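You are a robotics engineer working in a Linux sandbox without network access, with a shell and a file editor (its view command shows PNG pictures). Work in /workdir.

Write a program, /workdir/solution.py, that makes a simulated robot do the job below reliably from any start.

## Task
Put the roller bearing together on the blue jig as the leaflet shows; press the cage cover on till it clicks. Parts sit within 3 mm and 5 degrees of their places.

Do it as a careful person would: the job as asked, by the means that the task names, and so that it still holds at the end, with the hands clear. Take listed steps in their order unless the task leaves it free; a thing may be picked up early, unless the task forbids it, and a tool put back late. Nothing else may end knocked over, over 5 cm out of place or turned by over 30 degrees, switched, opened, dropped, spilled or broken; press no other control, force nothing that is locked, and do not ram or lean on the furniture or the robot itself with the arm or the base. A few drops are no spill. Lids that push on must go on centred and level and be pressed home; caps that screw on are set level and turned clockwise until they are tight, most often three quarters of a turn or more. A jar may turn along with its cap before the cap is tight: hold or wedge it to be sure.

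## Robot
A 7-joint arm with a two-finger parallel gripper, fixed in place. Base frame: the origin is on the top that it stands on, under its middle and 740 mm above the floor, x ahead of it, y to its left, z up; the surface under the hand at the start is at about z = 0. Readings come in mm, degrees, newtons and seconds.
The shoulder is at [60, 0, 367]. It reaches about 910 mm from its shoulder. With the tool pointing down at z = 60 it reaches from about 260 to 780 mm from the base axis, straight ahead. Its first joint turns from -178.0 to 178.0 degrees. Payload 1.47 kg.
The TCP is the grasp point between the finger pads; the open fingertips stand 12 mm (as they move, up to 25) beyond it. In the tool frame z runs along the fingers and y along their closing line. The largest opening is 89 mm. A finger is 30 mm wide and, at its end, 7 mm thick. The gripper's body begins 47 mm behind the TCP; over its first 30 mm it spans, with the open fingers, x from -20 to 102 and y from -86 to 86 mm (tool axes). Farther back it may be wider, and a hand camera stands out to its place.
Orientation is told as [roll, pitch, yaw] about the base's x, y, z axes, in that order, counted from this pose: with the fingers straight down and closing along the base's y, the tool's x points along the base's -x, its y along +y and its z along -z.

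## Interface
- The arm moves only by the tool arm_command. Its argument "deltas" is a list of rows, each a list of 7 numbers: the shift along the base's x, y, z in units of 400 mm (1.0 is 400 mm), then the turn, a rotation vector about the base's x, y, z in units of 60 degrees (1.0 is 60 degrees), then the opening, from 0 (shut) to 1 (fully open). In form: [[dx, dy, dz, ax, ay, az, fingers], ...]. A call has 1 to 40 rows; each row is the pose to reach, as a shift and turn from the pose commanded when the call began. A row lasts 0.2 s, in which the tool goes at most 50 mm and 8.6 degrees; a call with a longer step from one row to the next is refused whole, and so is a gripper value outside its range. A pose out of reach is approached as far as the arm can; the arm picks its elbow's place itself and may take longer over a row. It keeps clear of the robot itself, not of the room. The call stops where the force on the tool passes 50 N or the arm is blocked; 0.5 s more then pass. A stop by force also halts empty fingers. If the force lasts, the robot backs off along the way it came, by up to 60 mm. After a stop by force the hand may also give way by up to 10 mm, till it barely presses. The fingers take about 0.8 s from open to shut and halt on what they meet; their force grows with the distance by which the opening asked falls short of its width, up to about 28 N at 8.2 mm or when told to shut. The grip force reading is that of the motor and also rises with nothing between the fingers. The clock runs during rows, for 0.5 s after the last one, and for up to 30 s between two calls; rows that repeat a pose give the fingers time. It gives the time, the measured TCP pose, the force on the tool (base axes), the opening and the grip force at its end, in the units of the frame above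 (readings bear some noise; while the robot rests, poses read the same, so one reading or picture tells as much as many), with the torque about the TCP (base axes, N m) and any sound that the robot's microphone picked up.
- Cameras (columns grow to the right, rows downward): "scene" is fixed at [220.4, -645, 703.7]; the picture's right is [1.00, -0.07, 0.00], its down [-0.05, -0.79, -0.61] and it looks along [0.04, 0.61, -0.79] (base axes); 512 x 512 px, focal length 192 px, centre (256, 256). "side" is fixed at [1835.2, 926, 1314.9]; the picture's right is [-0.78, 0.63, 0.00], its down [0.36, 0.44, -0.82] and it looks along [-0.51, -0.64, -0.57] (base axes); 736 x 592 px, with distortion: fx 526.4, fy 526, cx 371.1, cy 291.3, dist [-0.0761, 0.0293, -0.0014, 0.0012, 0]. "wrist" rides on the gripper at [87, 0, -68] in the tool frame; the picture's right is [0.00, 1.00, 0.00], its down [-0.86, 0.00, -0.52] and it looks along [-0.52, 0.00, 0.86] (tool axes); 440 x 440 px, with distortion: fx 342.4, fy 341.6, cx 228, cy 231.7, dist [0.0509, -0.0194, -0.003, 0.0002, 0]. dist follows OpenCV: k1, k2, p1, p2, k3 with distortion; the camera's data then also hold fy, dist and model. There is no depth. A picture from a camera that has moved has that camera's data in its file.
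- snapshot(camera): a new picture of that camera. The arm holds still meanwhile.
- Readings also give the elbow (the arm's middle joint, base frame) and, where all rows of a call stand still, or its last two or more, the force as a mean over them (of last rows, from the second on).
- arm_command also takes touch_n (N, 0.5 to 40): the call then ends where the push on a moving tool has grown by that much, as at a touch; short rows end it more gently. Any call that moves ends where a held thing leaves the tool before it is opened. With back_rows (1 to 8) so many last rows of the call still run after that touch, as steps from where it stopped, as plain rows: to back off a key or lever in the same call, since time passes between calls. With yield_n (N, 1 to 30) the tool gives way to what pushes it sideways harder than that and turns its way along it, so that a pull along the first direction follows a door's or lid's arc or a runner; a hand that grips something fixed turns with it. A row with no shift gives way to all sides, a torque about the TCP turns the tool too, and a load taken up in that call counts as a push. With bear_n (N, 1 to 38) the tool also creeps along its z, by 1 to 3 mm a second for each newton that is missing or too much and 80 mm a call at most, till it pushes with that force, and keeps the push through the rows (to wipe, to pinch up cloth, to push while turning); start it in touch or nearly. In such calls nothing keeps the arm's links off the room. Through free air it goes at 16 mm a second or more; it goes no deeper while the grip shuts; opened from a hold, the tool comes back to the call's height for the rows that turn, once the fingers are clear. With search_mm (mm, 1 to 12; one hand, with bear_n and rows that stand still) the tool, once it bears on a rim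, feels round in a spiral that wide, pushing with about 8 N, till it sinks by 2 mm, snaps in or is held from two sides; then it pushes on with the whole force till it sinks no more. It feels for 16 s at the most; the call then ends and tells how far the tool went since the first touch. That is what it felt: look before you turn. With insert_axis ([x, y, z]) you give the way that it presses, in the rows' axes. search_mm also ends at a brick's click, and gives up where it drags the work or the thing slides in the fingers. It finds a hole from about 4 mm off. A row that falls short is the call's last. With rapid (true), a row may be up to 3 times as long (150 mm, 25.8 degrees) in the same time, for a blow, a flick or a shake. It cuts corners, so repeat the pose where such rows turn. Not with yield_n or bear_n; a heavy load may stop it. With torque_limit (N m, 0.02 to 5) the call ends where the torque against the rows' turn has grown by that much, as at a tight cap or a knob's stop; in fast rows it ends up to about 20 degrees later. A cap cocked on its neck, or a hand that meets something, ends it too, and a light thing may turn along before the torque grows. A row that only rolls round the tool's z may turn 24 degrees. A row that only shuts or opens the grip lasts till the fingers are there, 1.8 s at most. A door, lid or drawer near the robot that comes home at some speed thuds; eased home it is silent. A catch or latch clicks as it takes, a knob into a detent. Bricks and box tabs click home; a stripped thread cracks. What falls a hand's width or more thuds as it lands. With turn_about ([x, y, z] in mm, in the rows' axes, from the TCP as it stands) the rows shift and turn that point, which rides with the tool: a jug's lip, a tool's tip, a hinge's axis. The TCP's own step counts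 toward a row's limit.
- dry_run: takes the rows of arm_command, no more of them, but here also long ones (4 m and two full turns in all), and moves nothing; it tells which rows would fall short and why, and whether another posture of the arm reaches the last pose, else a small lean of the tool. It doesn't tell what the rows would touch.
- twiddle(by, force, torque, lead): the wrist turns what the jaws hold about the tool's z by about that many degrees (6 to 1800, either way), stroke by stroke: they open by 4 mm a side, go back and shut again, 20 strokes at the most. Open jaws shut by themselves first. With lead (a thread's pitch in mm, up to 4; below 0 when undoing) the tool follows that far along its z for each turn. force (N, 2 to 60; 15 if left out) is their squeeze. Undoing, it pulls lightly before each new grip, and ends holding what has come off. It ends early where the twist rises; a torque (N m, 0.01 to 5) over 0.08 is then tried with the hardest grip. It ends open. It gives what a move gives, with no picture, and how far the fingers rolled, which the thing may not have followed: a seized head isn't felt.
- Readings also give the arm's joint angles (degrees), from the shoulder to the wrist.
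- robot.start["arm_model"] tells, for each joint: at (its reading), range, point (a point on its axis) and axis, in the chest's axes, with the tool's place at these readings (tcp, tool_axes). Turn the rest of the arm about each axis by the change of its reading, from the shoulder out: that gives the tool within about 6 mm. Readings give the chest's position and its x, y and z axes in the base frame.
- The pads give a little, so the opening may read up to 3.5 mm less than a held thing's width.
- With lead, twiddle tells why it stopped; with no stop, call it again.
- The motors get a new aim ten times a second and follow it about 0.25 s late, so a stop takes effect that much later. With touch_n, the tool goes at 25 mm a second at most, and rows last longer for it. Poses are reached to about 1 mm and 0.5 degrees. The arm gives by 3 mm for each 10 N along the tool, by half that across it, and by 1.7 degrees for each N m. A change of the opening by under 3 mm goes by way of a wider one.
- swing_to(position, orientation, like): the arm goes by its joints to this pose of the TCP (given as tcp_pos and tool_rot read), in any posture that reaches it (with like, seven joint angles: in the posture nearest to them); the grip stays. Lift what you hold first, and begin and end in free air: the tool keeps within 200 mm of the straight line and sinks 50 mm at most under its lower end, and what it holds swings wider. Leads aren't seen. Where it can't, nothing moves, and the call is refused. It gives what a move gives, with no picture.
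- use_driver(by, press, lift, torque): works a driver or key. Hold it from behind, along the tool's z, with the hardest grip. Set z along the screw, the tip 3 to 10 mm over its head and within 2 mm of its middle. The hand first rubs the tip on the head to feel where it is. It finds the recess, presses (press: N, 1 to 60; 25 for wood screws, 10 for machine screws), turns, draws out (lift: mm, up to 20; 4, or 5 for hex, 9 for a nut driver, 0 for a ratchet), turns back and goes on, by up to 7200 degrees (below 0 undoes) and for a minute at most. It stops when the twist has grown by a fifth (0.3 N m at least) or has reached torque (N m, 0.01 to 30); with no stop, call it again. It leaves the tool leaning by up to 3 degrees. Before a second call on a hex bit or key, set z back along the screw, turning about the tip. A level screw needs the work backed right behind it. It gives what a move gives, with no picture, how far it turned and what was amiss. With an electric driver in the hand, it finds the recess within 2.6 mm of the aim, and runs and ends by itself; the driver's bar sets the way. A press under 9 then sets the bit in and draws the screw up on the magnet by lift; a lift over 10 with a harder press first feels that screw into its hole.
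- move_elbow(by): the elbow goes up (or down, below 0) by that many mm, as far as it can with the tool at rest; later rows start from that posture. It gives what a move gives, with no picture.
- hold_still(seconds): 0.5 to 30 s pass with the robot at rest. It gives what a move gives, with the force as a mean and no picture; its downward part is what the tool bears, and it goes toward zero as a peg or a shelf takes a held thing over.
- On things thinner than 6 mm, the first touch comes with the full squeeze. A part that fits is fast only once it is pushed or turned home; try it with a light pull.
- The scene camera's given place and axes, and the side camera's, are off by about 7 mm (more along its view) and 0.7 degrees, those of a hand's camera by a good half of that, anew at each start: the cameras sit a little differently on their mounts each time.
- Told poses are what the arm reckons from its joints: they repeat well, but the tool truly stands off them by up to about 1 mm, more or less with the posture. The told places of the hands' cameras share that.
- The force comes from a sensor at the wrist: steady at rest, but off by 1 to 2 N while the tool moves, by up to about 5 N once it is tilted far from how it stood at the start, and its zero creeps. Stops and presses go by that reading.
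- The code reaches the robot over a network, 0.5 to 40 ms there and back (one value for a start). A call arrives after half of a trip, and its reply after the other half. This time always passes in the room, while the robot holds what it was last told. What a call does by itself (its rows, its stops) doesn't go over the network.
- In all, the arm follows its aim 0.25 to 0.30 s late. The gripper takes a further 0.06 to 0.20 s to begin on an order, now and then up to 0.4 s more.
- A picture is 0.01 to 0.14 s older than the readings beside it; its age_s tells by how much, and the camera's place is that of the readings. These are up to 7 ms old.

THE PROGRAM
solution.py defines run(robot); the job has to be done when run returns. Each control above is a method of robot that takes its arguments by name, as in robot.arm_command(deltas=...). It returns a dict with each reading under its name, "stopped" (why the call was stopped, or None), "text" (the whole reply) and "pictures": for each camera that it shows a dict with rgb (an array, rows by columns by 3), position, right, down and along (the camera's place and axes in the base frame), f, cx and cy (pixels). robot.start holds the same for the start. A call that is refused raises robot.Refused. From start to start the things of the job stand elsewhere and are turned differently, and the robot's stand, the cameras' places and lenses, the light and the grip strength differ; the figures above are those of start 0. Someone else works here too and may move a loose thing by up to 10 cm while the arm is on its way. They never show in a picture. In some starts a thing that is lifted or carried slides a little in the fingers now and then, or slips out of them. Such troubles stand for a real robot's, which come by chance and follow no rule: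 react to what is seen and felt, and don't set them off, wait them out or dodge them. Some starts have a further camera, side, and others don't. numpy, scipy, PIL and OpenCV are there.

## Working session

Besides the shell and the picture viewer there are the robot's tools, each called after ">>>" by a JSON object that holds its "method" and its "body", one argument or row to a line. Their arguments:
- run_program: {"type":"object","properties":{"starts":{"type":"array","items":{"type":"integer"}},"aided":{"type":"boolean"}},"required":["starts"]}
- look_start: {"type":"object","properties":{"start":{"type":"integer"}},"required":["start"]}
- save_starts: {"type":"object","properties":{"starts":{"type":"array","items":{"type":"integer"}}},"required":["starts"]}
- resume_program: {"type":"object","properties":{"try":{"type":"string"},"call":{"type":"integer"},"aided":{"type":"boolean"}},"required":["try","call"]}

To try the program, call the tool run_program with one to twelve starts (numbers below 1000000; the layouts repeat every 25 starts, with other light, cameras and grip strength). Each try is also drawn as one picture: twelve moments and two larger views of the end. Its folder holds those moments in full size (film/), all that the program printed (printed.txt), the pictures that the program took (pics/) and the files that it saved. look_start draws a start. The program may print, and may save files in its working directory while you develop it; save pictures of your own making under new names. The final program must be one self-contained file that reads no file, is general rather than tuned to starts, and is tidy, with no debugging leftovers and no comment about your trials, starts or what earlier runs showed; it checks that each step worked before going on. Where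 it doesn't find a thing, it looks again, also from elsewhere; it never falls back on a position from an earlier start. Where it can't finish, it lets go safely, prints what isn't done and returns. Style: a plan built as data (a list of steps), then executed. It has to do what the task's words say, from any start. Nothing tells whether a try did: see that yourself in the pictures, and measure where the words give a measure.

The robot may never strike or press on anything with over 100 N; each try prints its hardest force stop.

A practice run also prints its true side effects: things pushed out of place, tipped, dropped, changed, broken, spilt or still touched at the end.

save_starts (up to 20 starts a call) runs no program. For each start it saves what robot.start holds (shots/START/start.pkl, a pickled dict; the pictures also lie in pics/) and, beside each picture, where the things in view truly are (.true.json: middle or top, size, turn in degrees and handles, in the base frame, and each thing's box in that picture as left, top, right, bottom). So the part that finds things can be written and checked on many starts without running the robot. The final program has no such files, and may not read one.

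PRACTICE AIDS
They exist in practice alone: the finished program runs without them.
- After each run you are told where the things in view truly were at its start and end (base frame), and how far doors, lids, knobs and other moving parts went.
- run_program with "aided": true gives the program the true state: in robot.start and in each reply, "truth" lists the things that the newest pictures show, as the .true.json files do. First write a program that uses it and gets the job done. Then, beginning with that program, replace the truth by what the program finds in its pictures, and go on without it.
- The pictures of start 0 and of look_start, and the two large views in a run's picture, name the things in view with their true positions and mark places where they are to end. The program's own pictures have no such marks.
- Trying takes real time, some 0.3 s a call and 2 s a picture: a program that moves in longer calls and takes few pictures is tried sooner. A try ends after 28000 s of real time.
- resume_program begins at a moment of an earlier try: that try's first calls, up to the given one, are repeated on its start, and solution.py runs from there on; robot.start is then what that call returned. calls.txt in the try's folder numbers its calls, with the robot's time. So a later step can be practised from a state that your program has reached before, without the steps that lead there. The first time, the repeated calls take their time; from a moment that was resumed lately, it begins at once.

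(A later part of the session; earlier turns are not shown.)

```bash
cd /workdir; ls; cat mk.sh; wc -l src/*; cat src/a_head.py src/b_parts.py src/c_arm.py
```

```text
__pycache__
body.py
cal0.py
cal1.py
chk1.py
dim0.py
exp2lib.py
explib.py
lg.sh
mk.sh
mont.py
o0.txt
o1.txt
off.py
pics
pr.sh
runs
shots
solution.py
src
src_v1
start0
summ.py
surv.pkl
sv.py
t1.py
t10.py
t11.py
t12.py
t13.py
t2.py
t3.py
t4.py
t5.py
t6.py
t7.py
t8.py
t9.py
tri.py
v
vis0.py
#!/bin/bash
# mk.sh [final|body]
cd /workdir
if [ "$1" = final ]; then cat src/[a-z]_*.py > solution.py
elif [ "$1" = body ]; then cat src/[a-z]_*.py body.py src/dev.py > solution.py
else cat src/[a-z]_*.py src/dev.py > solution.py; fi
python -m py_compile solution.py && wc -l solution.py
   55 src/a_head.py
   62 src/b_parts.py
  184 src/c_arm.py
   67 src/d_view.py
   33 src/dev.py
   95 src/e_find.py
   91 src/f_fit.py
  128 src/g_room.py
  223 src/h_hand.py
  265 src/i_job.py
 1203 total
"""Assembles the roller bearing on the blue jig, in the leaflet's order.

Lengths are in mm, angles in degrees and forces in newtons, in the base frame.
"""
from dataclasses import dataclass
from functools import cached_property
from itertools import islice, product

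import cv2
import numpy as np
from scipy.ndimage import gaussian_filter1d, map_coordinates
from scipy.optimize import least_squares
from scipy.spatial.transform import Rotation


class Trouble(Exception):
    """Something went wrong that another attempt may put right."""


# --------------------------------------------------------------------------- geometry

UP = np.array([0.0, 0.0, 1.0])
SHOULDER = np.array([60.0, 0.0, 367.0])


def turn(x=0.0, y=0.0, z=0.0):
    return Rotation.from_rotvec([x, y, z], degrees=True).as_matrix()


def turn_between(axes, other):
    return Rotation.from_matrix(other @ axes.T).as_rotvec(degrees=True)


def heading(yaw):
    return np.array([np.cos(np.radians(yaw)), np.sin(np.radians(yaw)), 0.0])


def bearing(vector):
    return float(np.degrees(np.arctan2(vector[1], vector[0])))


def wrap(angle, period=360.0):
    return (angle + period / 2) % period - period / 2


def at(point, z):
    return np.array([point[0], point[1], z], float)


def apart(a, b):
    return float(np.hypot(a[0] - b[0], a[1] - b[1]))


def azimuth(point):
    return bearing(point - SHOULDER)


# --------------------------------------------------------------------------- the parts

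DISC = 22.0             # the jig's disc above the table
POST = 11.0             # its post above the disc
PITCH = 37.5            # radius of the pockets' circle
CARRY = 55.0            # a carried part's underside above the table


def circles(*edges, count=48):
    """Outline of round edges (radius, height): rows of point and outward normal."""
    out = np.array([heading(a) for a in np.arange(count) * 360 / count])
    return np.vstack([np.c_[out * abs(radius) + UP * z, out * np.sign(radius)] for radius, z in edges])


def repeated(rows, count):
    one = np.array(rows, float).reshape(-1, 3)
    return np.vstack([(one @ turn(z=360 / count * k).T).reshape(-1, 6) for k in range(count)])


def prong_tops():
    """Outline of the cage's eight prongs, with a pocket at yaw 0."""
    rim = [np.r_[heading(a) * radius, heading(a) * side]
           for radius, side in ((43.5, 1), (33.6, -1)) for a in np.linspace(15.5, 29.5, 4)]
    pocket = [np.r_[heading(0) * PITCH + heading(a) * 9.2, -heading(a)] for a in (72, 90, 106, -72, -90, -106)]
    return repeated(rim + pocket, 8)


@dataclass(frozen=True, eq=False)
class Kind:
    name: str
    outline: np.ndarray     # edges of the top face
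    radius: float
    height: float
    rests: tuple            # heights of what it may lie on
    seat: float             # its top above the disc, once fitted
    mouth: float            # how far above its seat it meets the parts that guide it
    held: float             # the opening that the hand reads when holding it
    opening: float          # the opening with which the hand goes down on it
    release: float          # the opening with which the hand lets go of it
    depth: float            # how far below its top the fingertips take it
    bevel: float = 0.0      # width of the bevel on its edges
    least: float = 0.7      # the poorest match of its outline that counts as a sighting
    wall: float = 0.0       # radius at which its wall is taken, if not across
    drop: float = 0.0       # how far above its seat the fingers must let it slide on by itself
    period: float = 0.0     # turn after which it looks the same, if not round


STEEL_RING = circles((32.1, -0.3), (-20.7, -0.4))
FLAT = Kind("flat steel ring", STEEL_RING, radius=32.5, height=5, rests=(18, 0), seat=5, mouth=11,
            held=64.8, opening=76, release=72, depth=4.2, bevel=1.2)
CAGE = Kind("pronged cage", prong_tops(), radius=43.5, height=22, rests=(0,), seat=22, mouth=5,
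            held=85.8, opening=88.8, release=88.8, depth=14, least=0.42, period=45)
ROLLER = Kind("roller", circles((8.25, -0.5), count=40), radius=8.75, height=17, rests=(0, 4), seat=22, mouth=17,
              held=17.4, opening=30, release=24, depth=7.5, bevel=1.0, least=0.66)
INNER = Kind("ribbed inner ring", STEEL_RING, radius=32.5, height=22, rests=(0,), seat=27, mouth=17,
             held=64.4, opening=76, release=72, depth=4.2, bevel=1.2)
COVER = Kind("cage cover", circles((43.2, -0.8), (-33.8, -0.8)), radius=43.5, height=5, rests=(18, 0), seat=27,
             mouth=5, held=86.8, opening=88.8, release=88.8, depth=4.0, bevel=1.2)
OUTER = Kind("large outer ring", circles((54.5, -0.5), (-47.5, -0.5)), radius=55, height=27, rests=(0,), seat=27,
             mouth=22, held=10.4, opening=26, release=20, depth=13.5, bevel=2.0, wall=50.5, drop=14.5)


# --------------------------------------------------------------------------- the arm

WIDEST = 88.8
CAMERA_ON_TOOL = np.array([86.5, 0.0, -67.6])
CAMERA_AXES = turn(y=-31.15) @ turn(z=90)
FINGER = ((0, 11.5, 7.5), (12, 16, 10), (35, 17, 15), (58, 17, 30))     # back from the tip, half width, thickness
BODY = np.array([point for x, y, z in (((-20, 102), 86, (-47, -77)), ((-42, 108), 60, (-90, -130)),
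                                       ((-50, 50), 50, (-170, -290)))
                 for point in product(np.linspace(*x, 7), np.linspace(-y, y, 9), np.linspace(*z, 2))])
REACH = 636.0           # from the shoulder to the wrist, with the elbow still a little bent


def tip_length(opening):
    """How far the fingertips stand beyond the TCP."""
    return float(np.interp(opening, [0, 10, 18, 30, 50, 65, 75, 86, WIDEST],
                           [24, 24.7, 25, 24.7, 22.8, 19.9, 17.1, 13.2, 12.1]))


def finger_points(opening, side):
    return np.array([(x * half, side * (opening / 2 + y), tip_length(opening) - back)
                     for back, half, thick in FINGER for x in np.linspace(-1, 1, 5) for y in (0, thick)])


@dataclass
class Pose:
    """The TCP, the heading of the camera's side, and the fingers' lean toward that side."""
    pos: np.ndarray
    yaw: float
    lean: float = 0.0

    @cached_property
    def axes(self):
        return turn(z=self.yaw) @ turn(y=-self.lean) @ np.diag([1.0, -1.0, -1.0])

    @property
    def spin(self):
        return wrap(self.yaw - azimuth(self.pos))

    @property
    def wrist(self):
        flange = self.pos - 247 * self.axes[:, 2]
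        aside = np.cross(self.axes[:, 2], np.cross(SHOULDER - flange, self.axes[:, 2]))
        return flange + 76 * aside / np.linalg.norm(aside)

    @property
    def in_reach(self):
        return np.linalg.norm(self.wrist - SHOULDER) < REACH and abs(self.spin) < 166

    def moved(self, shift):
        return Pose(self.pos + shift, self.yaw, self.lean)

    def back(self, distance):
        return self.moved(-distance * self.axes[:, 2])

    def at_least(self, z):
        return self.moved(UP * max(0, z - self.pos[2]))

    def differs(self, other):
        return np.linalg.norm(self.pos - other.pos) > 0.5 or np.abs(self.axes - other.axes).max() > 0.01

    def carry(self, points):
        return self.pos + points @ self.axes.T

    def fingers(self, opening):
        return self.carry(np.vstack([finger_points(opening, side) for side in (1, -1)]))

    def forearm(self):
        half = np.linalg.norm(self.wrist - SHOULDER) / 2
        elbow = (self.wrist + SHOULDER) / 2 + UP * np.sqrt(max(0, 322 ** 2 - half ** 2))
        return np.linspace(self.wrist, elbow, 8)


def outward(angle, radius, z, lean=0.0):
    return Pose(at(SHOULDER, z) + heading(angle) * radius, angle, lean)


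def between(a, b, step=45.0):
    """Poses on the straight way from a to b, a row apart, within the last joint's range."""
    swing = wrap(azimuth(b.pos) - azimuth(a.pos)) + b.spin - a.spin
    shift, tilt = b.pos - a.pos, b.lean - a.lean
    count = int(max(1, np.ceil(np.linalg.norm(shift) / step), np.ceil(np.hypot(swing, tilt) / 7.5)))
    return [Pose(a.pos + shift * k, a.yaw + swing * k, a.lean + tilt * k)
            for k in np.arange(1, count + 1) / count]


class Arm:
    """Moves to poses in the base frame. Rows count from the pose last commanded, which is kept as the aim."""

    def __init__(self, robot):
        self.robot = robot
        self.reading = robot.start
        self.aim, self.aim_axes = self.tcp, self.axes
        self.opening = min(WIDEST, robot.start["grip_width"])
        self.sounds = []

    @property
    def tcp(self):
        return np.array(self.reading["tcp_pos"], float)

    @property
    def axes(self):
        told = Rotation.from_euler("xyz", self.reading["tool_rot"], degrees=True)
        return told.as_matrix() @ np.diag([-1.0, 1.0, -1.0])

    @property
    def pose(self):
        yaw = bearing(self.aim_axes[:, 1]) + 90
        return Pose(self.aim, yaw, float(np.degrees(np.arcsin(self.aim_axes[:, 2] @ heading(yaw)))))

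    @property
    def width(self):
        return self.reading["grip_width"]

    def rows(self, poses):
        return [[*map(float, (pose.pos - self.aim) / 400), *map(float, turn_between(self.aim_axes, pose.axes) / 60),
                 self.opening / WIDEST] for pose in poses]

    def send(self, rows, **options):
        """Runs rows; tells whether they ran to their end."""
        self.reading = self.robot.arm_command(deltas=rows, **options)
        self.sounds.append(str(self.reading.get("heard", "")))
        return not self.reading["stopped"] and not any("out of reach" in key for key in self.reading)

    def trust_reading(self, share=1.0):
        """Draws the aim toward the reading, so that errors in keeping it don't add up."""
        self.aim = self.aim + share * (self.tcp - self.aim)
        self.aim_axes = turn(*share * turn_between(self.aim_axes, self.axes)) @ self.aim_axes

    def can_follow(self, poses):
        rows = self.rows(poses[::-len(poses) // 20][::-1])
        try:
            return "fall short" not in self.robot.dry_run(deltas=rows)["text"]
        except self.robot.Refused:
            return False

    def follow(self, poses):
        poses = poses + poses[-1:]
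        for first in range(0, len(poses), 20):
            part = poses[first:first + 20]
            if not self.send(self.rows(part)):
                self.trust_reading()
                raise Trouble(f"the arm stopped on its way: {self.reading['stopped'] or 'out of reach'}")
            self.aim, self.aim_axes = part[-1].pos, part[-1].axes

    def move(self, pose, step=45.0):
        self.follow(between(self.pose, pose, step))

    def approach(self, pose):
        """Comes exactly to a pose close by. The joints ignore tiny steps, so each try has a short run-up."""
        for _ in range(3):
            self.follow(between(self.pose, pose.back(6), 12) + [pose.back(3), pose])
            miss = np.abs(self.tcp - pose.pos).max()
            self.trust_reading(0.4 if miss < 1 else 0.9)
            if miss < 0.45:
                break

    def press_to(self, pose, force=4.0):
        """Goes slowly to a pose close by, or till a touch; tells how far short of it the hand is."""
        length = np.linalg.norm(pose.pos - self.aim)
        way = (pose.pos - self.aim) / length
        poses = between(self.pose, pose, length / max(1, length // 2.3) + 1e-6)
        done = self.send(self.rows(poses + poses[-1:]), touch_n=force)
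        short = float((pose.pos - self.tcp) @ way)
        self.aim, self.aim_axes = pose.pos - way * (0 if done else short), pose.axes
        return short

    def grip(self, opening):
        self.opening = float(np.clip(opening, 0, WIDEST))
        self.send([[0, 0, 0, 0, 0, 0, self.opening / WIDEST]])

    def raise_elbow(self):
        if abs(self.reading["joint angles"][2]) > 15:
            self.reading = self.robot.move_elbow(by=150)

    def swing(self, pose):
        """Goes by the joints into the posture with the elbow up; for moves high in free air."""
        told = Rotation.from_matrix(pose.axes @ np.diag([-1.0, 1.0, -1.0])).as_euler("xyz", degrees=True)
        self.reading = self.robot.swing_to(position=pose.pos.tolist(), orientation=told.tolist(),
                                           like=[azimuth(pose.pos), 0, 0, 120, 0, 60, -pose.spin])
        self.aim, self.aim_axes = pose.pos, pose.axes
        if np.linalg.norm(self.tcp - self.aim) > 2:
            self.trust_reading()
```

```bash
cd /workdir; cat src/d_view.py src/e_find.py src/f_fit.py
```

```text
# --------------------------------------------------------------------------- pictures

class View:
    """A wrist picture with its camera's pose, as brightness and two colour ratios (logarithms)."""

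    def __init__(self, picture, offset, opening, mount):
        self.lens = picture
        told = np.array([picture["right"], picture["down"], picture["along"]], float).T
        self.told_axes = Rotation.from_matrix(told).as_matrix()
        self.told_pos = np.array(picture["position"], float) - offset
        self.tool_axes = self.told_axes @ CAMERA_AXES.T
        self.tcp = self.told_pos - self.tool_axes @ CAMERA_ON_TOOL
        red, green, blue = np.log(picture["rgb"].astype(np.float32) + 12).transpose(2, 0, 1)
        self.image = np.dstack([(red + green + blue) / 6, red - green, blue - green])
        self.mount(mount)
        self.open = self.beside_fingers(opening)

    def mount(self, error):
        """Corrects the told pose by the mount's error: a shift and a turn in the camera's axes."""
        self.pos = self.told_pos + self.told_axes @ error[:3]
        self.axes = self.told_axes @ turn(*error[3:])

    def project(self, points):
        local = (points - self.pos) @ self.axes
        x, y = np.moveaxis(np.clip(local[..., :2] / np.maximum(local[..., 2:], 1), -2, 2), -1, 0)
        k1, k2, p1, p2, k3 = self.lens["dist"]
        r2 = np.minimum(x * x + y * y, 1.5)
        gain = 1 + r2 * (k1 + r2 * (k2 + r2 * k3))
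        return np.stack([self.lens["f"] * (x * gain + 2 * p1 * x * y + p2 * (r2 + 2 * x * x)) + self.lens["cx"],
                         self.lens["fy"] * (y * gain + 2 * p2 * x * y + p1 * (r2 + 2 * y * y)) + self.lens["cy"]], -1)

    def beside_fingers(self, opening):
        """Mask of the pixels that the fingers leave free."""
        mask = np.zeros(self.image.shape[:2], np.uint8)
        mask[3:-3, 3:-3] = 1
        for side in (1, -1):
            corners = finger_points(opening - 1.4, side) + UP
            pixels = self.project(self.tcp + corners @ self.tool_axes.T)
            cv2.fillConvexPoly(mask, cv2.convexHull(pixels.round().astype(np.int32)), 0)
        return mask

    def sees(self, pixels):
        return map_coordinates(self.open, [pixels[..., 1], pixels[..., 0]], order=0) > 0

    def on_plane(self, points):
        """The picture at a grid of points, and which of them it shows."""
        pixels = self.project(points).astype(np.float32)
        return (cv2.remap(self.image, pixels, None, cv2.INTER_LINEAR, borderMode=cv2.BORDER_REPLICATE),
                cv2.remap(self.open, pixels, None, cv2.INTER_NEAREST).astype(np.float32))

    def aim(self, z):
        """The point at height z in the middle of the picture."""
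        return self.pos + self.axes[:, 2] * (z - self.pos[2]) / self.axes[2, 2]


def grid(centre, half, step):
    span = np.arange(-round(half / step), round(half / step) + 1) * step
    x, y = np.meshgrid(centre[0] + span, centre[1] + span)
    return np.dstack([x, y, np.full_like(x, centre[2])])


def placed(outline, pose):
    """Points and normals of an outline at a pose: x, y, z, tilt about x and y, yaw."""
    axes = turn(pose[3], pose[4]) @ turn(z=pose[5])
    return outline[:, :3] @ axes.T + pose[:3], outline[:, 3:] @ axes.T


# --------------------------------------------------------------------------- finding things

# Colour ratios of the materials, counted from the table's, which takes out the light's cast.
TABLE, STEEL, WOOD, BLUE = (0, 0), (0.31, 0.16), (0.52, -0.12), (-0.09, 0.6)


def likeness(colours, material, spread=0.11):
    return np.exp(-np.sum((colours - np.float32(material)) ** 2, -1) / (2 * spread ** 2))


class Plane:
    """A picture as it would look from straight above if all it shows lay at one height."""

    def __init__(self, view, centre, half):
        self.step = max(0.4, np.linalg.norm(view.pos - centre) / view.lens["f"])
        self.points = grid(centre, half, self.step)
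        self.image, self.shown = view.on_plane(self.points)
        smooth = cv2.GaussianBlur(self.image, (0, 0), 0.7)
        dx, dy = (cv2.Sobel(smooth, cv2.CV_32F, *order, scale=1 / 8) for order in ((1, 0), (0, 1)))
        xx, yy, xy = (cv2.GaussianBlur((a * b).sum(2), (0, 0), 0.7) for a, b in ((dx, dx), (dy, dy), (dx, dy)))
        strength = (xx + yy + 4e-4) / np.maximum(self.shown, 1e-6)
        self.edge = (xx - yy) / strength, 2 * xy / strength

    def gather(self, layer, points, weights=1.0):
        """At each place, the mean of a layer over the points laid round that place."""
        reach = int(np.abs(points[:, :2]).max() / self.step) + 2
        kernel = np.zeros((2 * reach + 1,) * 2, np.float32)
        cell, rest = np.divmod(points[:, :2] / self.step + reach, 1)
        for corner in product((0, 1), repeat=2):
            share = np.prod(np.where(corner, rest, 1 - rest), 1)
            np.add.at(kernel, tuple((cell + corner).astype(int).T[::-1]), weights * share / len(points))
        return cv2.filter2D(layer, -1, kernel, borderType=cv2.BORDER_CONSTANT)

    def mean(self, layer, points):
        return self.gather(layer * self.shown, points) / np.maximum(self.gather(self.shown, points), 0.3)

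    def match(self, outline, yaw=0.0):
        """At each place, how well the picture's edges run along an outline (1 is best)."""
        points, normals = placed(outline, [0, 0, 0, 0, 0, yaw])
        double = 2 * np.arctan2(normals[:, 1], normals[:, 0])
        along = self.gather(self.edge[0], points, np.cos(double)) + self.gather(self.edge[1], points, np.sin(double))
        return along / np.maximum(self.gather(self.shown, points), 0.8)

    def peaks(self, score, least):
        tops = (score == cv2.dilate(score, np.ones((9, 9)))) & (score > least)
        return sorted(zip(*np.nonzero(tops)), key=lambda cell: -score[cell])[:40]


@dataclass(eq=False)
class Sighting:
    pose: np.ndarray        # of the top face: x, y, z, tilt about x and y, yaw
    score: float
    kind: Kind = None

    @property
    def top(self):
        return self.pose[:3]


def spot_jig(view):
    """The jig's dark disc with the white post, or None."""
    plane = Plane(view, view.aim(DISC), 300)
    score = plane.match(circles((58, 0), count=120))
    light = plane.image[..., 0]
    post = plane.mean(light, circles((4, 0), (9, 0))) - plane.mean(light, circles((35, 0), (50, 0)))
    cells = plane.peaks(score * (post > 0.1), 0.5)
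    return Sighting(np.r_[plane.points[cells[0]], 0, 0, 0], score[cells[0]]) if cells else None


def spot(kind, view, centre, half, table_colour, loose=True):
    """Where a picture shows this kind of part with its top at the height of centre, best first."""
    plane = Plane(view, centre, half + kind.radius + 14)
    colours = plane.image[..., 1:] - table_colour
    yaws = np.arange(0, kind.period, 5) if kind.period else [0]
    scores = np.array([plane.match(kind.outline, yaw) for yaw in yaws])
    score = scores.max(0)
    if loose and kind is ROLLER:
        score *= plane.mean(likeness(colours, STEEL), circles((2, 0), (5, 0))) > 0.4
        score *= plane.mean(likeness(colours, STEEL), circles((12, 0))) < 0.5
    elif loose and kind in (FLAT, INNER, COVER):
        beside = circles((16, 0), (26, 0)) if kind is COVER else circles((38, 0), (43, 0))
        on_wood = plane.mean(likeness(colours, WOOD), beside) > 0.3
        score *= on_wood == (centre[2] - kind.height > 9)
    return [Sighting(np.r_[plane.points[cell], 0, 0, yaws[scores[(slice(None), *cell)].argmax()]], score[cell], kind)
            for cell in plane.peaks(score, kind.least) if apart(plane.points[cell], centre) < half * 1.42]


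def jig_yaw(view, disc, table_colour):
    """The heading of the edges of the jig's square blue plate."""
    angles = np.arange(0.0, 360.0)
    ring = np.array([disc - UP * 10 + heading(angle) * 74 for angle in angles])
    image, shown = view.on_plane(ring[None])
    blue = (shown * likeness(image[..., 1:] - table_colour, BLUE, 0.25))[0]
    return wrap(np.degrees(np.angle(blue @ np.exp(4j * np.radians(angles)))) / 4 + 45, 90)


# --------------------------------------------------------------------------- measuring things

def trace(view, points, normals, reach):
    """Pixels of the strongest edge within reach of each outline point, their normals, and which are clear."""
    pixels = view.project(points)
    along = view.project(points + 0.01 * np.cross(normals, UP)) - pixels
    across = np.c_[-along[:, 1], along[:, 0]] / (np.linalg.norm(along, axis=1, keepdims=True) + 1e-12)
    across *= np.sign(np.sum(across * (view.project(points + 0.01 * normals) - pixels), 1, keepdims=True))
    steps = np.arange(-reach - 2, reach + 2.1, 0.25)
    line = pixels[:, None] + steps[:, None] * across[:, None]
    profile = cv2.remap(view.image, line.astype(np.float32), None, cv2.INTER_LINEAR)
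    slope = 4 * np.linalg.norm(gaussian_filter1d(profile, 2.5, axis=1, order=1, mode="nearest"), axis=2)
    crest = (slope >= np.roll(slope, 1, 1)) & (slope > np.roll(slope, -1, 1)) & (np.abs(steps) <= reach)
    best = np.argmax(crest * slope * np.exp(-0.5 * (steps / reach) ** 2), 1).clip(1, len(steps) - 2)
    before, peak, after = (slope[np.arange(len(best)), best + k] for k in (-1, 0, 1))
    shift = steps[best] + np.clip((before - after) / np.minimum(before - 2 * peak + after, -1e-9) / 8, -0.25, 0.25)
    shown = view.sees(line[:, 0]) & view.sees(line[:, -1])
    return pixels + shift[:, None] * across, across, shown, crest.any(1) & (peak > 0.02)


def fit_edges(views, model, start, spread, reaches, bevel=0.0):
    """Adjusts a model's figures till its outline lies on the edges; also tells the share that does.

    Where a bevel shows as two edges, either may be the stronger, so such points count for less.
    """
    start, spread = np.r_[start, 0.0], np.r_[spread, 0.15]
    free = spread > 0

    def figures(change):
        full = start.copy()
        full[free] += change * spread[free]
        return full

    def misses(change):
        *now, blur = figures(change)
        return np.concatenate([np.sum((edge - view.project(model(np.array(now), view)[0])) * across, 1) - blur
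                               for view, (edge, across, _, _) in zip(views, traced)])

    change = np.zeros(free.sum())
    for reach in reaches:
        traced, doubt = [], []
        for view in views:
            points, normals = model(figures(change)[:-1], view)
            traced.append(trace(view, points, normals, reach))
            width = view.project(points + bevel * (normals - UP)) - view.project(points)
            doubt.append(np.abs(np.sum(width * traced[-1][1], 1)))
        shown, clear = (np.concatenate([one[k] for one in traced]) for k in (2, 3))
        doubt = np.concatenate(doubt)
        weight = shown * clear / (1 + doubt ** 2)
        change = least_squares(lambda c: np.r_[misses(c) * weight, c * 0.4], change,
                               loss="soft_l1", f_scale=0.4, max_nfev=12).x
    hits = shown & clear & (np.abs(misses(change)) < 1 + doubt / 2)
    return figures(change)[:-1], float(hits.sum() / max(shown.sum(), 0.3 * len(shown)))


def refine(kind, views, pose, spread, reaches=(5, 3, 3)):
    """A part's exact pose, from a guess and how far off each of its figures may be."""
    spread = np.multiply(spread, [1, 1, 1, 1, 1, kind.period > 0])
    found = fit_edges(views, lambda now, view: placed(kind.outline, now), pose, spread, reaches, kind.bevel)
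    return Sighting(*found, kind)


def shows_roller(view, top):
    """Whether a roller's round, even end face is at this place."""
    found = refine(ROLLER, [view], np.r_[top, 0, 0, 0], [1, 1, 0, 0, 0, 0], (3, 2))
    face, _ = view.on_plane(placed(circles((2, 0), (4, 0), (6, 0)), found.pose)[0][None])
    return found.score > 0.5 and face[0].std(0).sum() < 0.2


JIG_EDGES = np.vstack([circles((19.6, 8.9), (57.8, -1.15)),
                       repeated([[69.25, y, -11.5, 1, 0, 0] for y in np.linspace(-60, 60, 12)], 4)])
JIG_SIDES = np.repeat([8.9, 7.85, 8.0], 48)


def jig_outline(disc, view):
    """The silhouettes of post, disc and plate, for the pose of the disc's top."""
    points, normals = placed(JIG_EDGES, disc)
    facing = np.sum(normals * (view.pos - points), 1) > 0
    return points - np.outer(facing * JIG_SIDES, UP), normals


def calibrate(views, disc, mount, reaches):
    """The pose of the jig's disc, whose height is known, and the error of the camera's mount."""
    def model(now, view):
        view.mount(now[6:])
        return jig_outline(now[:6], view)

    found, share = fit_edges(views, model, np.r_[disc, mount], [5, 5, 0, 0, 0, 3, 6, 6, 8, 0.7, 0.7, 0.7], reaches)
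    return Sighting(found[:6], share), found[6:]
```

```bash
cd /workdir; cat src/g_room.py src/h_hand.py
```

```text
# --------------------------------------------------------------------------- the room

MAP_STEP = 5.0
MAP = grid([330.0, 0.0, 0.0], 900, MAP_STEP)
BASE_PLATE = np.array([[-137.0, -128.0, 70.0], [137.0, 213.0, 100.0]])
LEAFLET_WIDTH, LEAFLET_DEPTH, LEAFLET_HEIGHT, LEAFLET_SLOPE = 420.0, 193.0, 265.0, np.tan(np.radians(30))


def map_cell(points):
    cell = np.rint((points[..., :2] - MAP[0, 0, :2]) / MAP_STEP).astype(int).clip(0, len(MAP) - 1)
    return cell[..., 1], cell[..., 0]


def plate_gap(points):
    """How far points are from the plate that the robot stands on."""
    return np.linalg.norm(points - np.clip(points, *BASE_PLATE), axis=-1)


def ring_gap(points, top, radius, wall=12.0):
    """How far points are from a ring that stands on the table, at the least."""
    out = np.linalg.norm(points[..., :2] - top[:2], axis=-1)
    return np.maximum(np.abs(out - radius + wall / 2) - wall / 2, points[..., 2] - top[2])


class Room:
    """What is known of the table: the jig, the leaflet, the bare places and the loose parts."""

    def __init__(self, jig, table_colour):
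        self.jig, self.table_colour = jig, table_colour
        self.built = POST       # height of what stands on the disc
        self.parts, self.mistaken = [], []
        self.front = self.facing = self.space = self.clutter = None

    @property
    def table(self):
        return self.jig[2] - DISC

    def map(self, views):
        bare, seen = np.zeros((2, *MAP.shape[:2]), np.float32)
        for view in views:
            image, shown = view.on_plane(MAP)
            shown *= np.linalg.norm(MAP - view.pos, axis=2) < 700
            bare = np.maximum(bare, shown * likeness(image[..., 1:] - self.table_colour, TABLE))
            seen = np.maximum(seen, shown)
        self.space = cv2.distanceTransform(np.uint8(bare > 0.5), cv2.DIST_L2, 5) * MAP_STEP
        self.clutter = cv2.GaussianBlur(np.float32(bare <= 0.5), (0, 0), 1.6)
        self.find_leaflet(seen * (plate_gap(MAP + UP * 85) > 30) * np.where(bare > 0.5, -1, 1))

    def find_leaflet(self, covered):
        """The middle of its lower edge and the way it faces: covered behind, bare in front and beside."""
        half = LEAFLET_WIDTH / 2
        patches = [(0.3, (-120, -5), (-half + 5, half - 5)), (0.2, (-20, -3), (-half + 5, half - 5)),
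                   (-0.3, (3, 20), (-half, half)),
                   (-0.1, (-40, 0), (half + 4, half + 25)), (-0.1, (-40, 0), (-half - 25, -half - 4))]
        around = grid([0, 0, 0], 280, MAP_STEP)
        best = 0.0
        for yaw in np.arange(0, 360, 1.5):
            ahead, along = np.moveaxis(around @ turn(z=yaw), -1, 0)[:2]
            masks = [(w, (a[0] <= ahead) & (ahead <= a[1]) & (b[0] <= along) & (along <= b[1])) for w, a, b in patches]
            kernel = sum(w * mask / mask.sum() for w, mask in masks)
            score = cv2.filter2D(np.float32(covered), -1, kernel, borderType=cv2.BORDER_CONSTANT)
            score *= (self.jig[:3] - MAP) @ heading(yaw) > 100
            if score.max() > best:
                best, self.front, self.facing = score.max(), MAP.reshape(-1, 3)[score.argmax()], yaw
        if best < 0.6:
            raise Trouble("the leaflet's stand isn't to be seen")

    def leaflet_gap(self, points):
        """How far points are from the leaflet's stand, at the least."""
        ahead, along, z = np.moveaxis((points - self.front) @ turn(z=self.facing), -1, 0)
        return np.max([(ahead + z * LEAFLET_SLOPE) / np.hypot(1, LEAFLET_SLOPE), -ahead - LEAFLET_DEPTH,
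                       np.abs(along) - LEAFLET_WIDTH / 2, z - LEAFLET_HEIGHT], 0)

    def jig_gap(self, points):
        local = np.abs((points - self.jig[:3]) @ turn(z=self.jig[5]))
        local[..., 2] = points[..., 2] - self.jig[2]
        return np.min([np.maximum(local[..., :2].max(-1) - 70, local[..., 2] + 10),
                       ring_gap(local, np.array([57, 57, -4]), 7),
                       ring_gap(local, UP * self.built, 58, 116)], 0)

    def tall_gap(self, pose, opening):
        """The room that hand and arm have from the leaflet and the robot's plate, and the body from low things."""
        body = pose.carry(BODY)
        hand = np.vstack([pose.fingers(opening), body])
        return min(self.leaflet_gap(hand).min(), plate_gap(hand).min(), body[:, 2].min() - 18,
                   self.leaflet_gap(pose.forearm()).min() - 52)

    def low_gap(self, points, but=None):
        """The room that points have from the jig and the loose parts."""
        return min([self.jig_gap(points).min()] + [ring_gap(points, part.top, part.kind.radius).min()
                                                   for part in self.parts if part is not but])

    def shows(self, view, point):
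        """Whether the point is in the picture, with neither leaflet nor plate in the way."""
        ray = np.linspace(view.pos, point, 80)
        return view.sees(view.project(point[None]))[0] and self.leaflet_gap(ray).min() > 4 and plate_gap(ray).min() > 1

    def take_stock(self, views, kinds):
        """Brings the list of loose parts up to date for all that the pictures show."""
        self.parts = [part for part in self.parts if not any(self.shows(view, part.top) for view in views)]
        for kind in (CAGE, OUTER, COVER, INNER, FLAT, ROLLER):
            rests = kind.rests if np.ptp(kind.rests) > 6 else [np.mean(kind.rests)]
            seen = [part for view, rest in product(views, rests if kind in kinds else ())
                    for part in spot(kind, view, view.aim(rest + kind.height), 280, self.table_colour)
                    if self.shows(view, part.top)]
            for part in sorted(seen, key=lambda part: -part.score):
                if self.is_new(part):
                    self.parts.append(part)

    def is_new(self, part):
        kind = part.kind
        if self.jig_gap(at(part.top, 0)) < 0.4 * kind.radius - 2:
            return False
        if any(wrong.kind is kind and np.linalg.norm(wrong.top - part.top) < 10 for wrong in self.mistaken):
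            return False
        return all(ring_gap(at(part.top, 0), other.top, other.kind.radius) > 6 if kind is ROLLER else
                   other.kind is not kind and apart(part.top, other.top) > kind.radius + other.kind.radius - 8
                   for other in self.parts)

    def free_places(self, radius, near):
        """Bare places on the table with room for a part and the fingers, nearest first."""
        places = MAP[::4, ::4][self.space[::4, ::4] > radius + 22]
        out = np.linalg.norm((places - SHOULDER)[:, :2], axis=1)
        places = places[(out > 300) & (out < 660) & (self.leaflet_gap(places) > radius + 60)]
        places = sorted(places, key=lambda place: apart(place, near) + apart(place, self.jig))
        return [place for place in places if self.low_gap(place[None]) > radius + 30]


# --------------------------------------------------------------------------- taking and carrying

SURVEY = [outward(angle * way, radius, 350, lean) for radius, lean, way in ((420, 20, 1), (300, 3, -1), (600, 31, 1))
          for angle in range(-90, 91, 30)]
LEANS = (0, 10, -10, 18, -18, 26, -26, 34, 42, 50, 58)
LOOK, HOVER = 105.0, 24.0       # how far back from a grasp the hand takes its two looks


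@dataclass
class Hold:
    """How a part sits in the fingers: the middle of its top face and its axes, in the tool's frame."""
    kind: Kind
    offset: np.ndarray
    axes: np.ndarray

    @classmethod
    def of(cls, part, tcp, axes):
        return cls(part.kind, (part.top - tcp) @ axes, axes.T @ turn(*part.pose[3:5]) @ turn(z=part.pose[5]))

    def part_pose(self, tcp, axes):
        own = axes @ self.axes
        tilt = np.degrees(np.cross(UP, own[:, 2]))[:2]
        return np.r_[tcp + axes @ self.offset, tilt, bearing(turn(*tilt).T @ own[:, 0])]

    @property
    def lean(self):
        """The hand's lean at which the part stands upright."""
        return float(np.degrees(np.arctan2(self.axes[0, 2], -self.axes[2, 2])))

    @property
    def shape(self):
        rims = circles((self.kind.radius, 0), (self.kind.radius, -self.kind.height), count=16)[:, :3]
        return self.offset + rims @ self.axes.T

    def hand_at(self, top, yaw):
        """The hand's pose that brings the part's top to this point."""
        return Pose(top - Pose(top, yaw, self.lean).axes @ self.offset, yaw, self.lean)


def grasp_pose(part, yaw, lean, side):
    """Where the hand takes a part, with no fingertip lower than what the part lies on allows."""
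    kind = part.kind
    axes = Pose(part.top, yaw, lean).axes
    pad = part.top - UP * kind.depth / 2 + side * kind.wall * axes[:, 1]
    pose = Pose(pad - axes[:, 2] * (tip_length(kind.held) - kind.depth / 2), yaw, lean)
    foot = part.top[2] - kind.height
    too_low = (foot - 9 if foot > 14 else foot + 0.7) - pose.fingers(kind.held)[:, 2].min()
    if lean and too_low > 0:
        return pose.moved(UP * too_low + heading(yaw) * np.clip(too_low / np.tan(np.radians(lean)), -9, 9))
    return pose


class Hand:
    """The arm with its camera: looks, finds its way, and takes up and sets down loose parts."""

    def __init__(self, robot):
        self.robot, self.arm = robot, Arm(robot)
        self.mount, self.offsets = np.zeros(6), []
        self.room = self.hold = None

    def look(self):
        reply = self.robot.snapshot(camera="wrist")
        picture = reply["pictures"]["wrist"]
        self.offsets.append(picture["position"] - self.arm.tcp - self.arm.axes @ CAMERA_ON_TOOL)
        return View(picture, np.mean(self.offsets, 0), self.arm.width, self.mount)

    def overview(self):
        """Pictures of all the table within reach, from high above it."""
        if self.room and self.room.facing is not None:
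            self.travel(outward(azimuth(self.arm.tcp), 400, 420))
        else:
            self.arm.move(self.arm.pose.at_least(420), 20)
        views = []
        for pose in SURVEY:
            try:
                self.arm.swing(pose)
            except self.robot.Refused:
                continue
            if self.arm.opening < WIDEST:
                self.arm.grip(WIDEST)
            views.append(self.look())
        self.arm.swing(outward(azimuth(self.room.jig[:3]) if self.room else 0, 400, 350))
        return views

    def is_clear(self, pose):
        low = pose.fingers(self.arm.width)
        if self.hold:
            low = np.vstack([low, pose.carry(self.hold.shape)])
        return (self.room.tall_gap(pose, self.arm.width) > 6 and self.room.low_gap(low) > 1
                and self.room.leaflet_gap(low).min() > 6 and plate_gap(low).min() > 6)

    def travel(self, goal):
        """Goes to a pose above the parts, by the lowest way that is clear."""
        start = self.arm.pose
        for z, radius in product((0, 150, 230, 350), (None, 430, 320)):
            stops = [start.at_least(z), goal.at_least(z)]
            if radius:
                stops[1:1] = [Pose(outward(azimuth(stop.pos), radius, stop.pos[2]).pos, stop.yaw, stop.lean)
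                              for stop in stops]
            stops = [start, *stops, goal]
            way = [pose for a, b in zip(stops, stops[1:]) if a.differs(b) for pose in between(a, b, 36)] or [goal]
            if all(self.is_clear(pose) for pose in way[:-1]) and self.arm.can_follow(way):
                return self.arm.follow(way)
        raise Trouble("there is no clear way for the hand")

    def withdraw(self):
        """Goes back along the fingers till they, and what they hold, are above the parts."""
        pose = self.arm.pose
        low = pose.fingers(self.arm.width) if not self.hold else pose.carry(self.hold.shape)
        missing = CARRY - low[:, 2].min()
        if missing > 1:
            raised = pose.moved(UP * min(missing, 12))
            clear = raised.back((missing - min(missing, 12)) / -pose.axes[2, 2])
            self.arm.follow(between(pose, raised, 6) + between(raised, clear, 14))

    def best_pose(self, poses, opening, part=None):
        """Of the poses near the table, the one with the least lean, twist and crowding that the arm reaches."""
        def cost(pose):
            tall = min(self.room.tall_gap(pose.back(distance), opening) for distance in (0, 35, 70, LOOK))
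            tips = pose.fingers(opening)
            low = self.room.low_gap(tips, part)
            crowding = self.room.clutter[map_cell(tips[tips[:, 2] < tips[:, 2].min() + 15])].mean()
            return (1000 * (tall < 7) + 2 * max(0, 28 - tall) + 12 * max(0, 5 - low) + 0.5 * max(0, 20 - low)
                    + 25 * crowding + 30 * (abs(pose.lean) > 4) + 0.5 * abs(pose.lean) + 0.06 * abs(pose.spin))

        ranked = sorted(((cost(pose), index) for index, pose in enumerate(poses)
                         if pose.in_reach and pose.back(LOOK).in_reach))
        for price, index in ranked[:60]:
            pose = poses[index]
            over = Pose(outward(azimuth(pose.pos), 430, 200).pos, pose.yaw, pose.lean)
            if price < 1000 and self.arm.can_follow(between(self.arm.pose, over, 90) + [pose.back(LOOK), pose]):
                return index
        return None

    def choose_grasp(self, part):
        """The yaw, lean and side with which to take a part."""
        kind = part.kind
        options = [(yaw, lean, side) for lean in LEANS for side in ((1, -1) if kind.wall else (0,))
                   for yaw in part.pose[5] + np.arange(0, 360, kind.period if kind.period and not lean else 15)]
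        index = self.best_pose([grasp_pose(part, *option) for option in options], kind.opening, part)
        if index is None:
            raise Trouble(f"the hand can't get at the {kind.name}")
        return options[index]

    def locate(self, part, view):
        """Finds a part again near its known place, in a picture from above it; tells whether it is there."""
        kind = part.kind
        seen = spot(kind, view, part.top, 25, self.room.table_colour)
        if not seen:
            return False
        guess = min(seen, key=lambda other: apart(other.top, part.top) - 40 * other.score).pose
        guess[5] = part.pose[5] + wrap(guess[5] - part.pose[5], kind.period or 1) * (kind.period > 0)
        found = refine(kind, [view], guess, [3, 3, 0, 0, 0, 3])
        if found.score > 0.5:
            part.pose = found.pose
        return found.score > 0.5

    def pin_down(self, part, far, near):
        """Fixes a part's pose: two looks tell what it lies on, and with that the nearer tells where."""
        kind = part.kind
        both = refine(kind, [far, near], part.pose, [3, 3, 3, 0, 0, 3], (8, 4, 3))
        tops = self.room.table + kind.height + np.array(kind.rests)
        z = tops[np.abs(tops + 0.5 - both.top[2]).argmin()]
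        ray = both.top - near.pos
        guess = np.r_[near.pos + ray * (z - near.pos[2]) / ray[2], both.pose[3:]]
        found = refine(kind, [near], guess, [1, 1, 0, 0, 0, 2], (3, 3))
        print("   pin", kind.name, (found.pose - both.pose)[:3].round(2), round(z, 1), round(both.score, 2), round(found.score, 2))
        if found.score > 0.5:
            part.pose = found.pose
        return found.score > 0.5

    def take(self, part):
        """Looks at a part, grasps it and lifts it; tells whether it was there."""
        arm, kind = self.arm, part.kind
        arm.grip(kind.opening)
        for _ in range(3):
            known, (yaw, lean, side) = part.pose.copy(), self.choose_grasp(part)
            self.travel(grasp_pose(part, yaw, lean, side).back(LOOK))
            far = self.look()
            if not self.locate(part, far):
                return False
            if apart(known, part.top) < 8:
                break
        yaw += part.pose[5] - known[5]
        arm.move(grasp_pose(part, yaw, lean, side).back(HOVER + kind.depth / 2), 25)
        if not self.pin_down(part, far, self.look()):
            return False
        grasp = grasp_pose(part, yaw, lean, side)
        arm.approach(grasp.back(kind.depth + 3))
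        if arm.press_to(grasp) > 0.4 * kind.depth:
            raise Trouble(f"a finger met something on its way round the {kind.name}")
        arm.grip(0)
        if abs(arm.width - kind.held) > 2.5:
            raise Trouble(f"the fingers didn't close on the {kind.name}")
        self.room.parts.remove(part)
        self.hold = Hold.of(part, arm.tcp, arm.axes)
        self.hold.offset[1] = -side * kind.wall
        self.withdraw()
        return True

    def let_go(self):
        self.arm.grip(self.hold.kind.release)
        self.hold = None
        self.withdraw()

    def set_down(self):
        """Stands the held part on a free place within easy reach."""
        hold, arm = self.hold, self.arm
        for place in self.room.free_places(hold.kind.radius, arm.tcp)[:40:4]:
            top = at(place, self.room.table + hold.kind.height)
            poses = [hold.hand_at(top, yaw) for yaw in range(0, 360, 20)]
            index = self.best_pose(poses, hold.kind.release)
            if index is None:
                continue
            self.travel(poses[index].moved(UP * CARRY))
            arm.move(poses[index].moved(UP * 22), 12)
            if arm.press_to(poses[index].moved(-UP * 3)) < 16:
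                self.room.parts.append(Sighting(hold.part_pose(poses[index].pos, poses[index].axes), 1.0, hold.kind))
                return self.let_go()
            self.withdraw()
        raise Trouble(f"there is no free place for the {hold.kind.name}")
```

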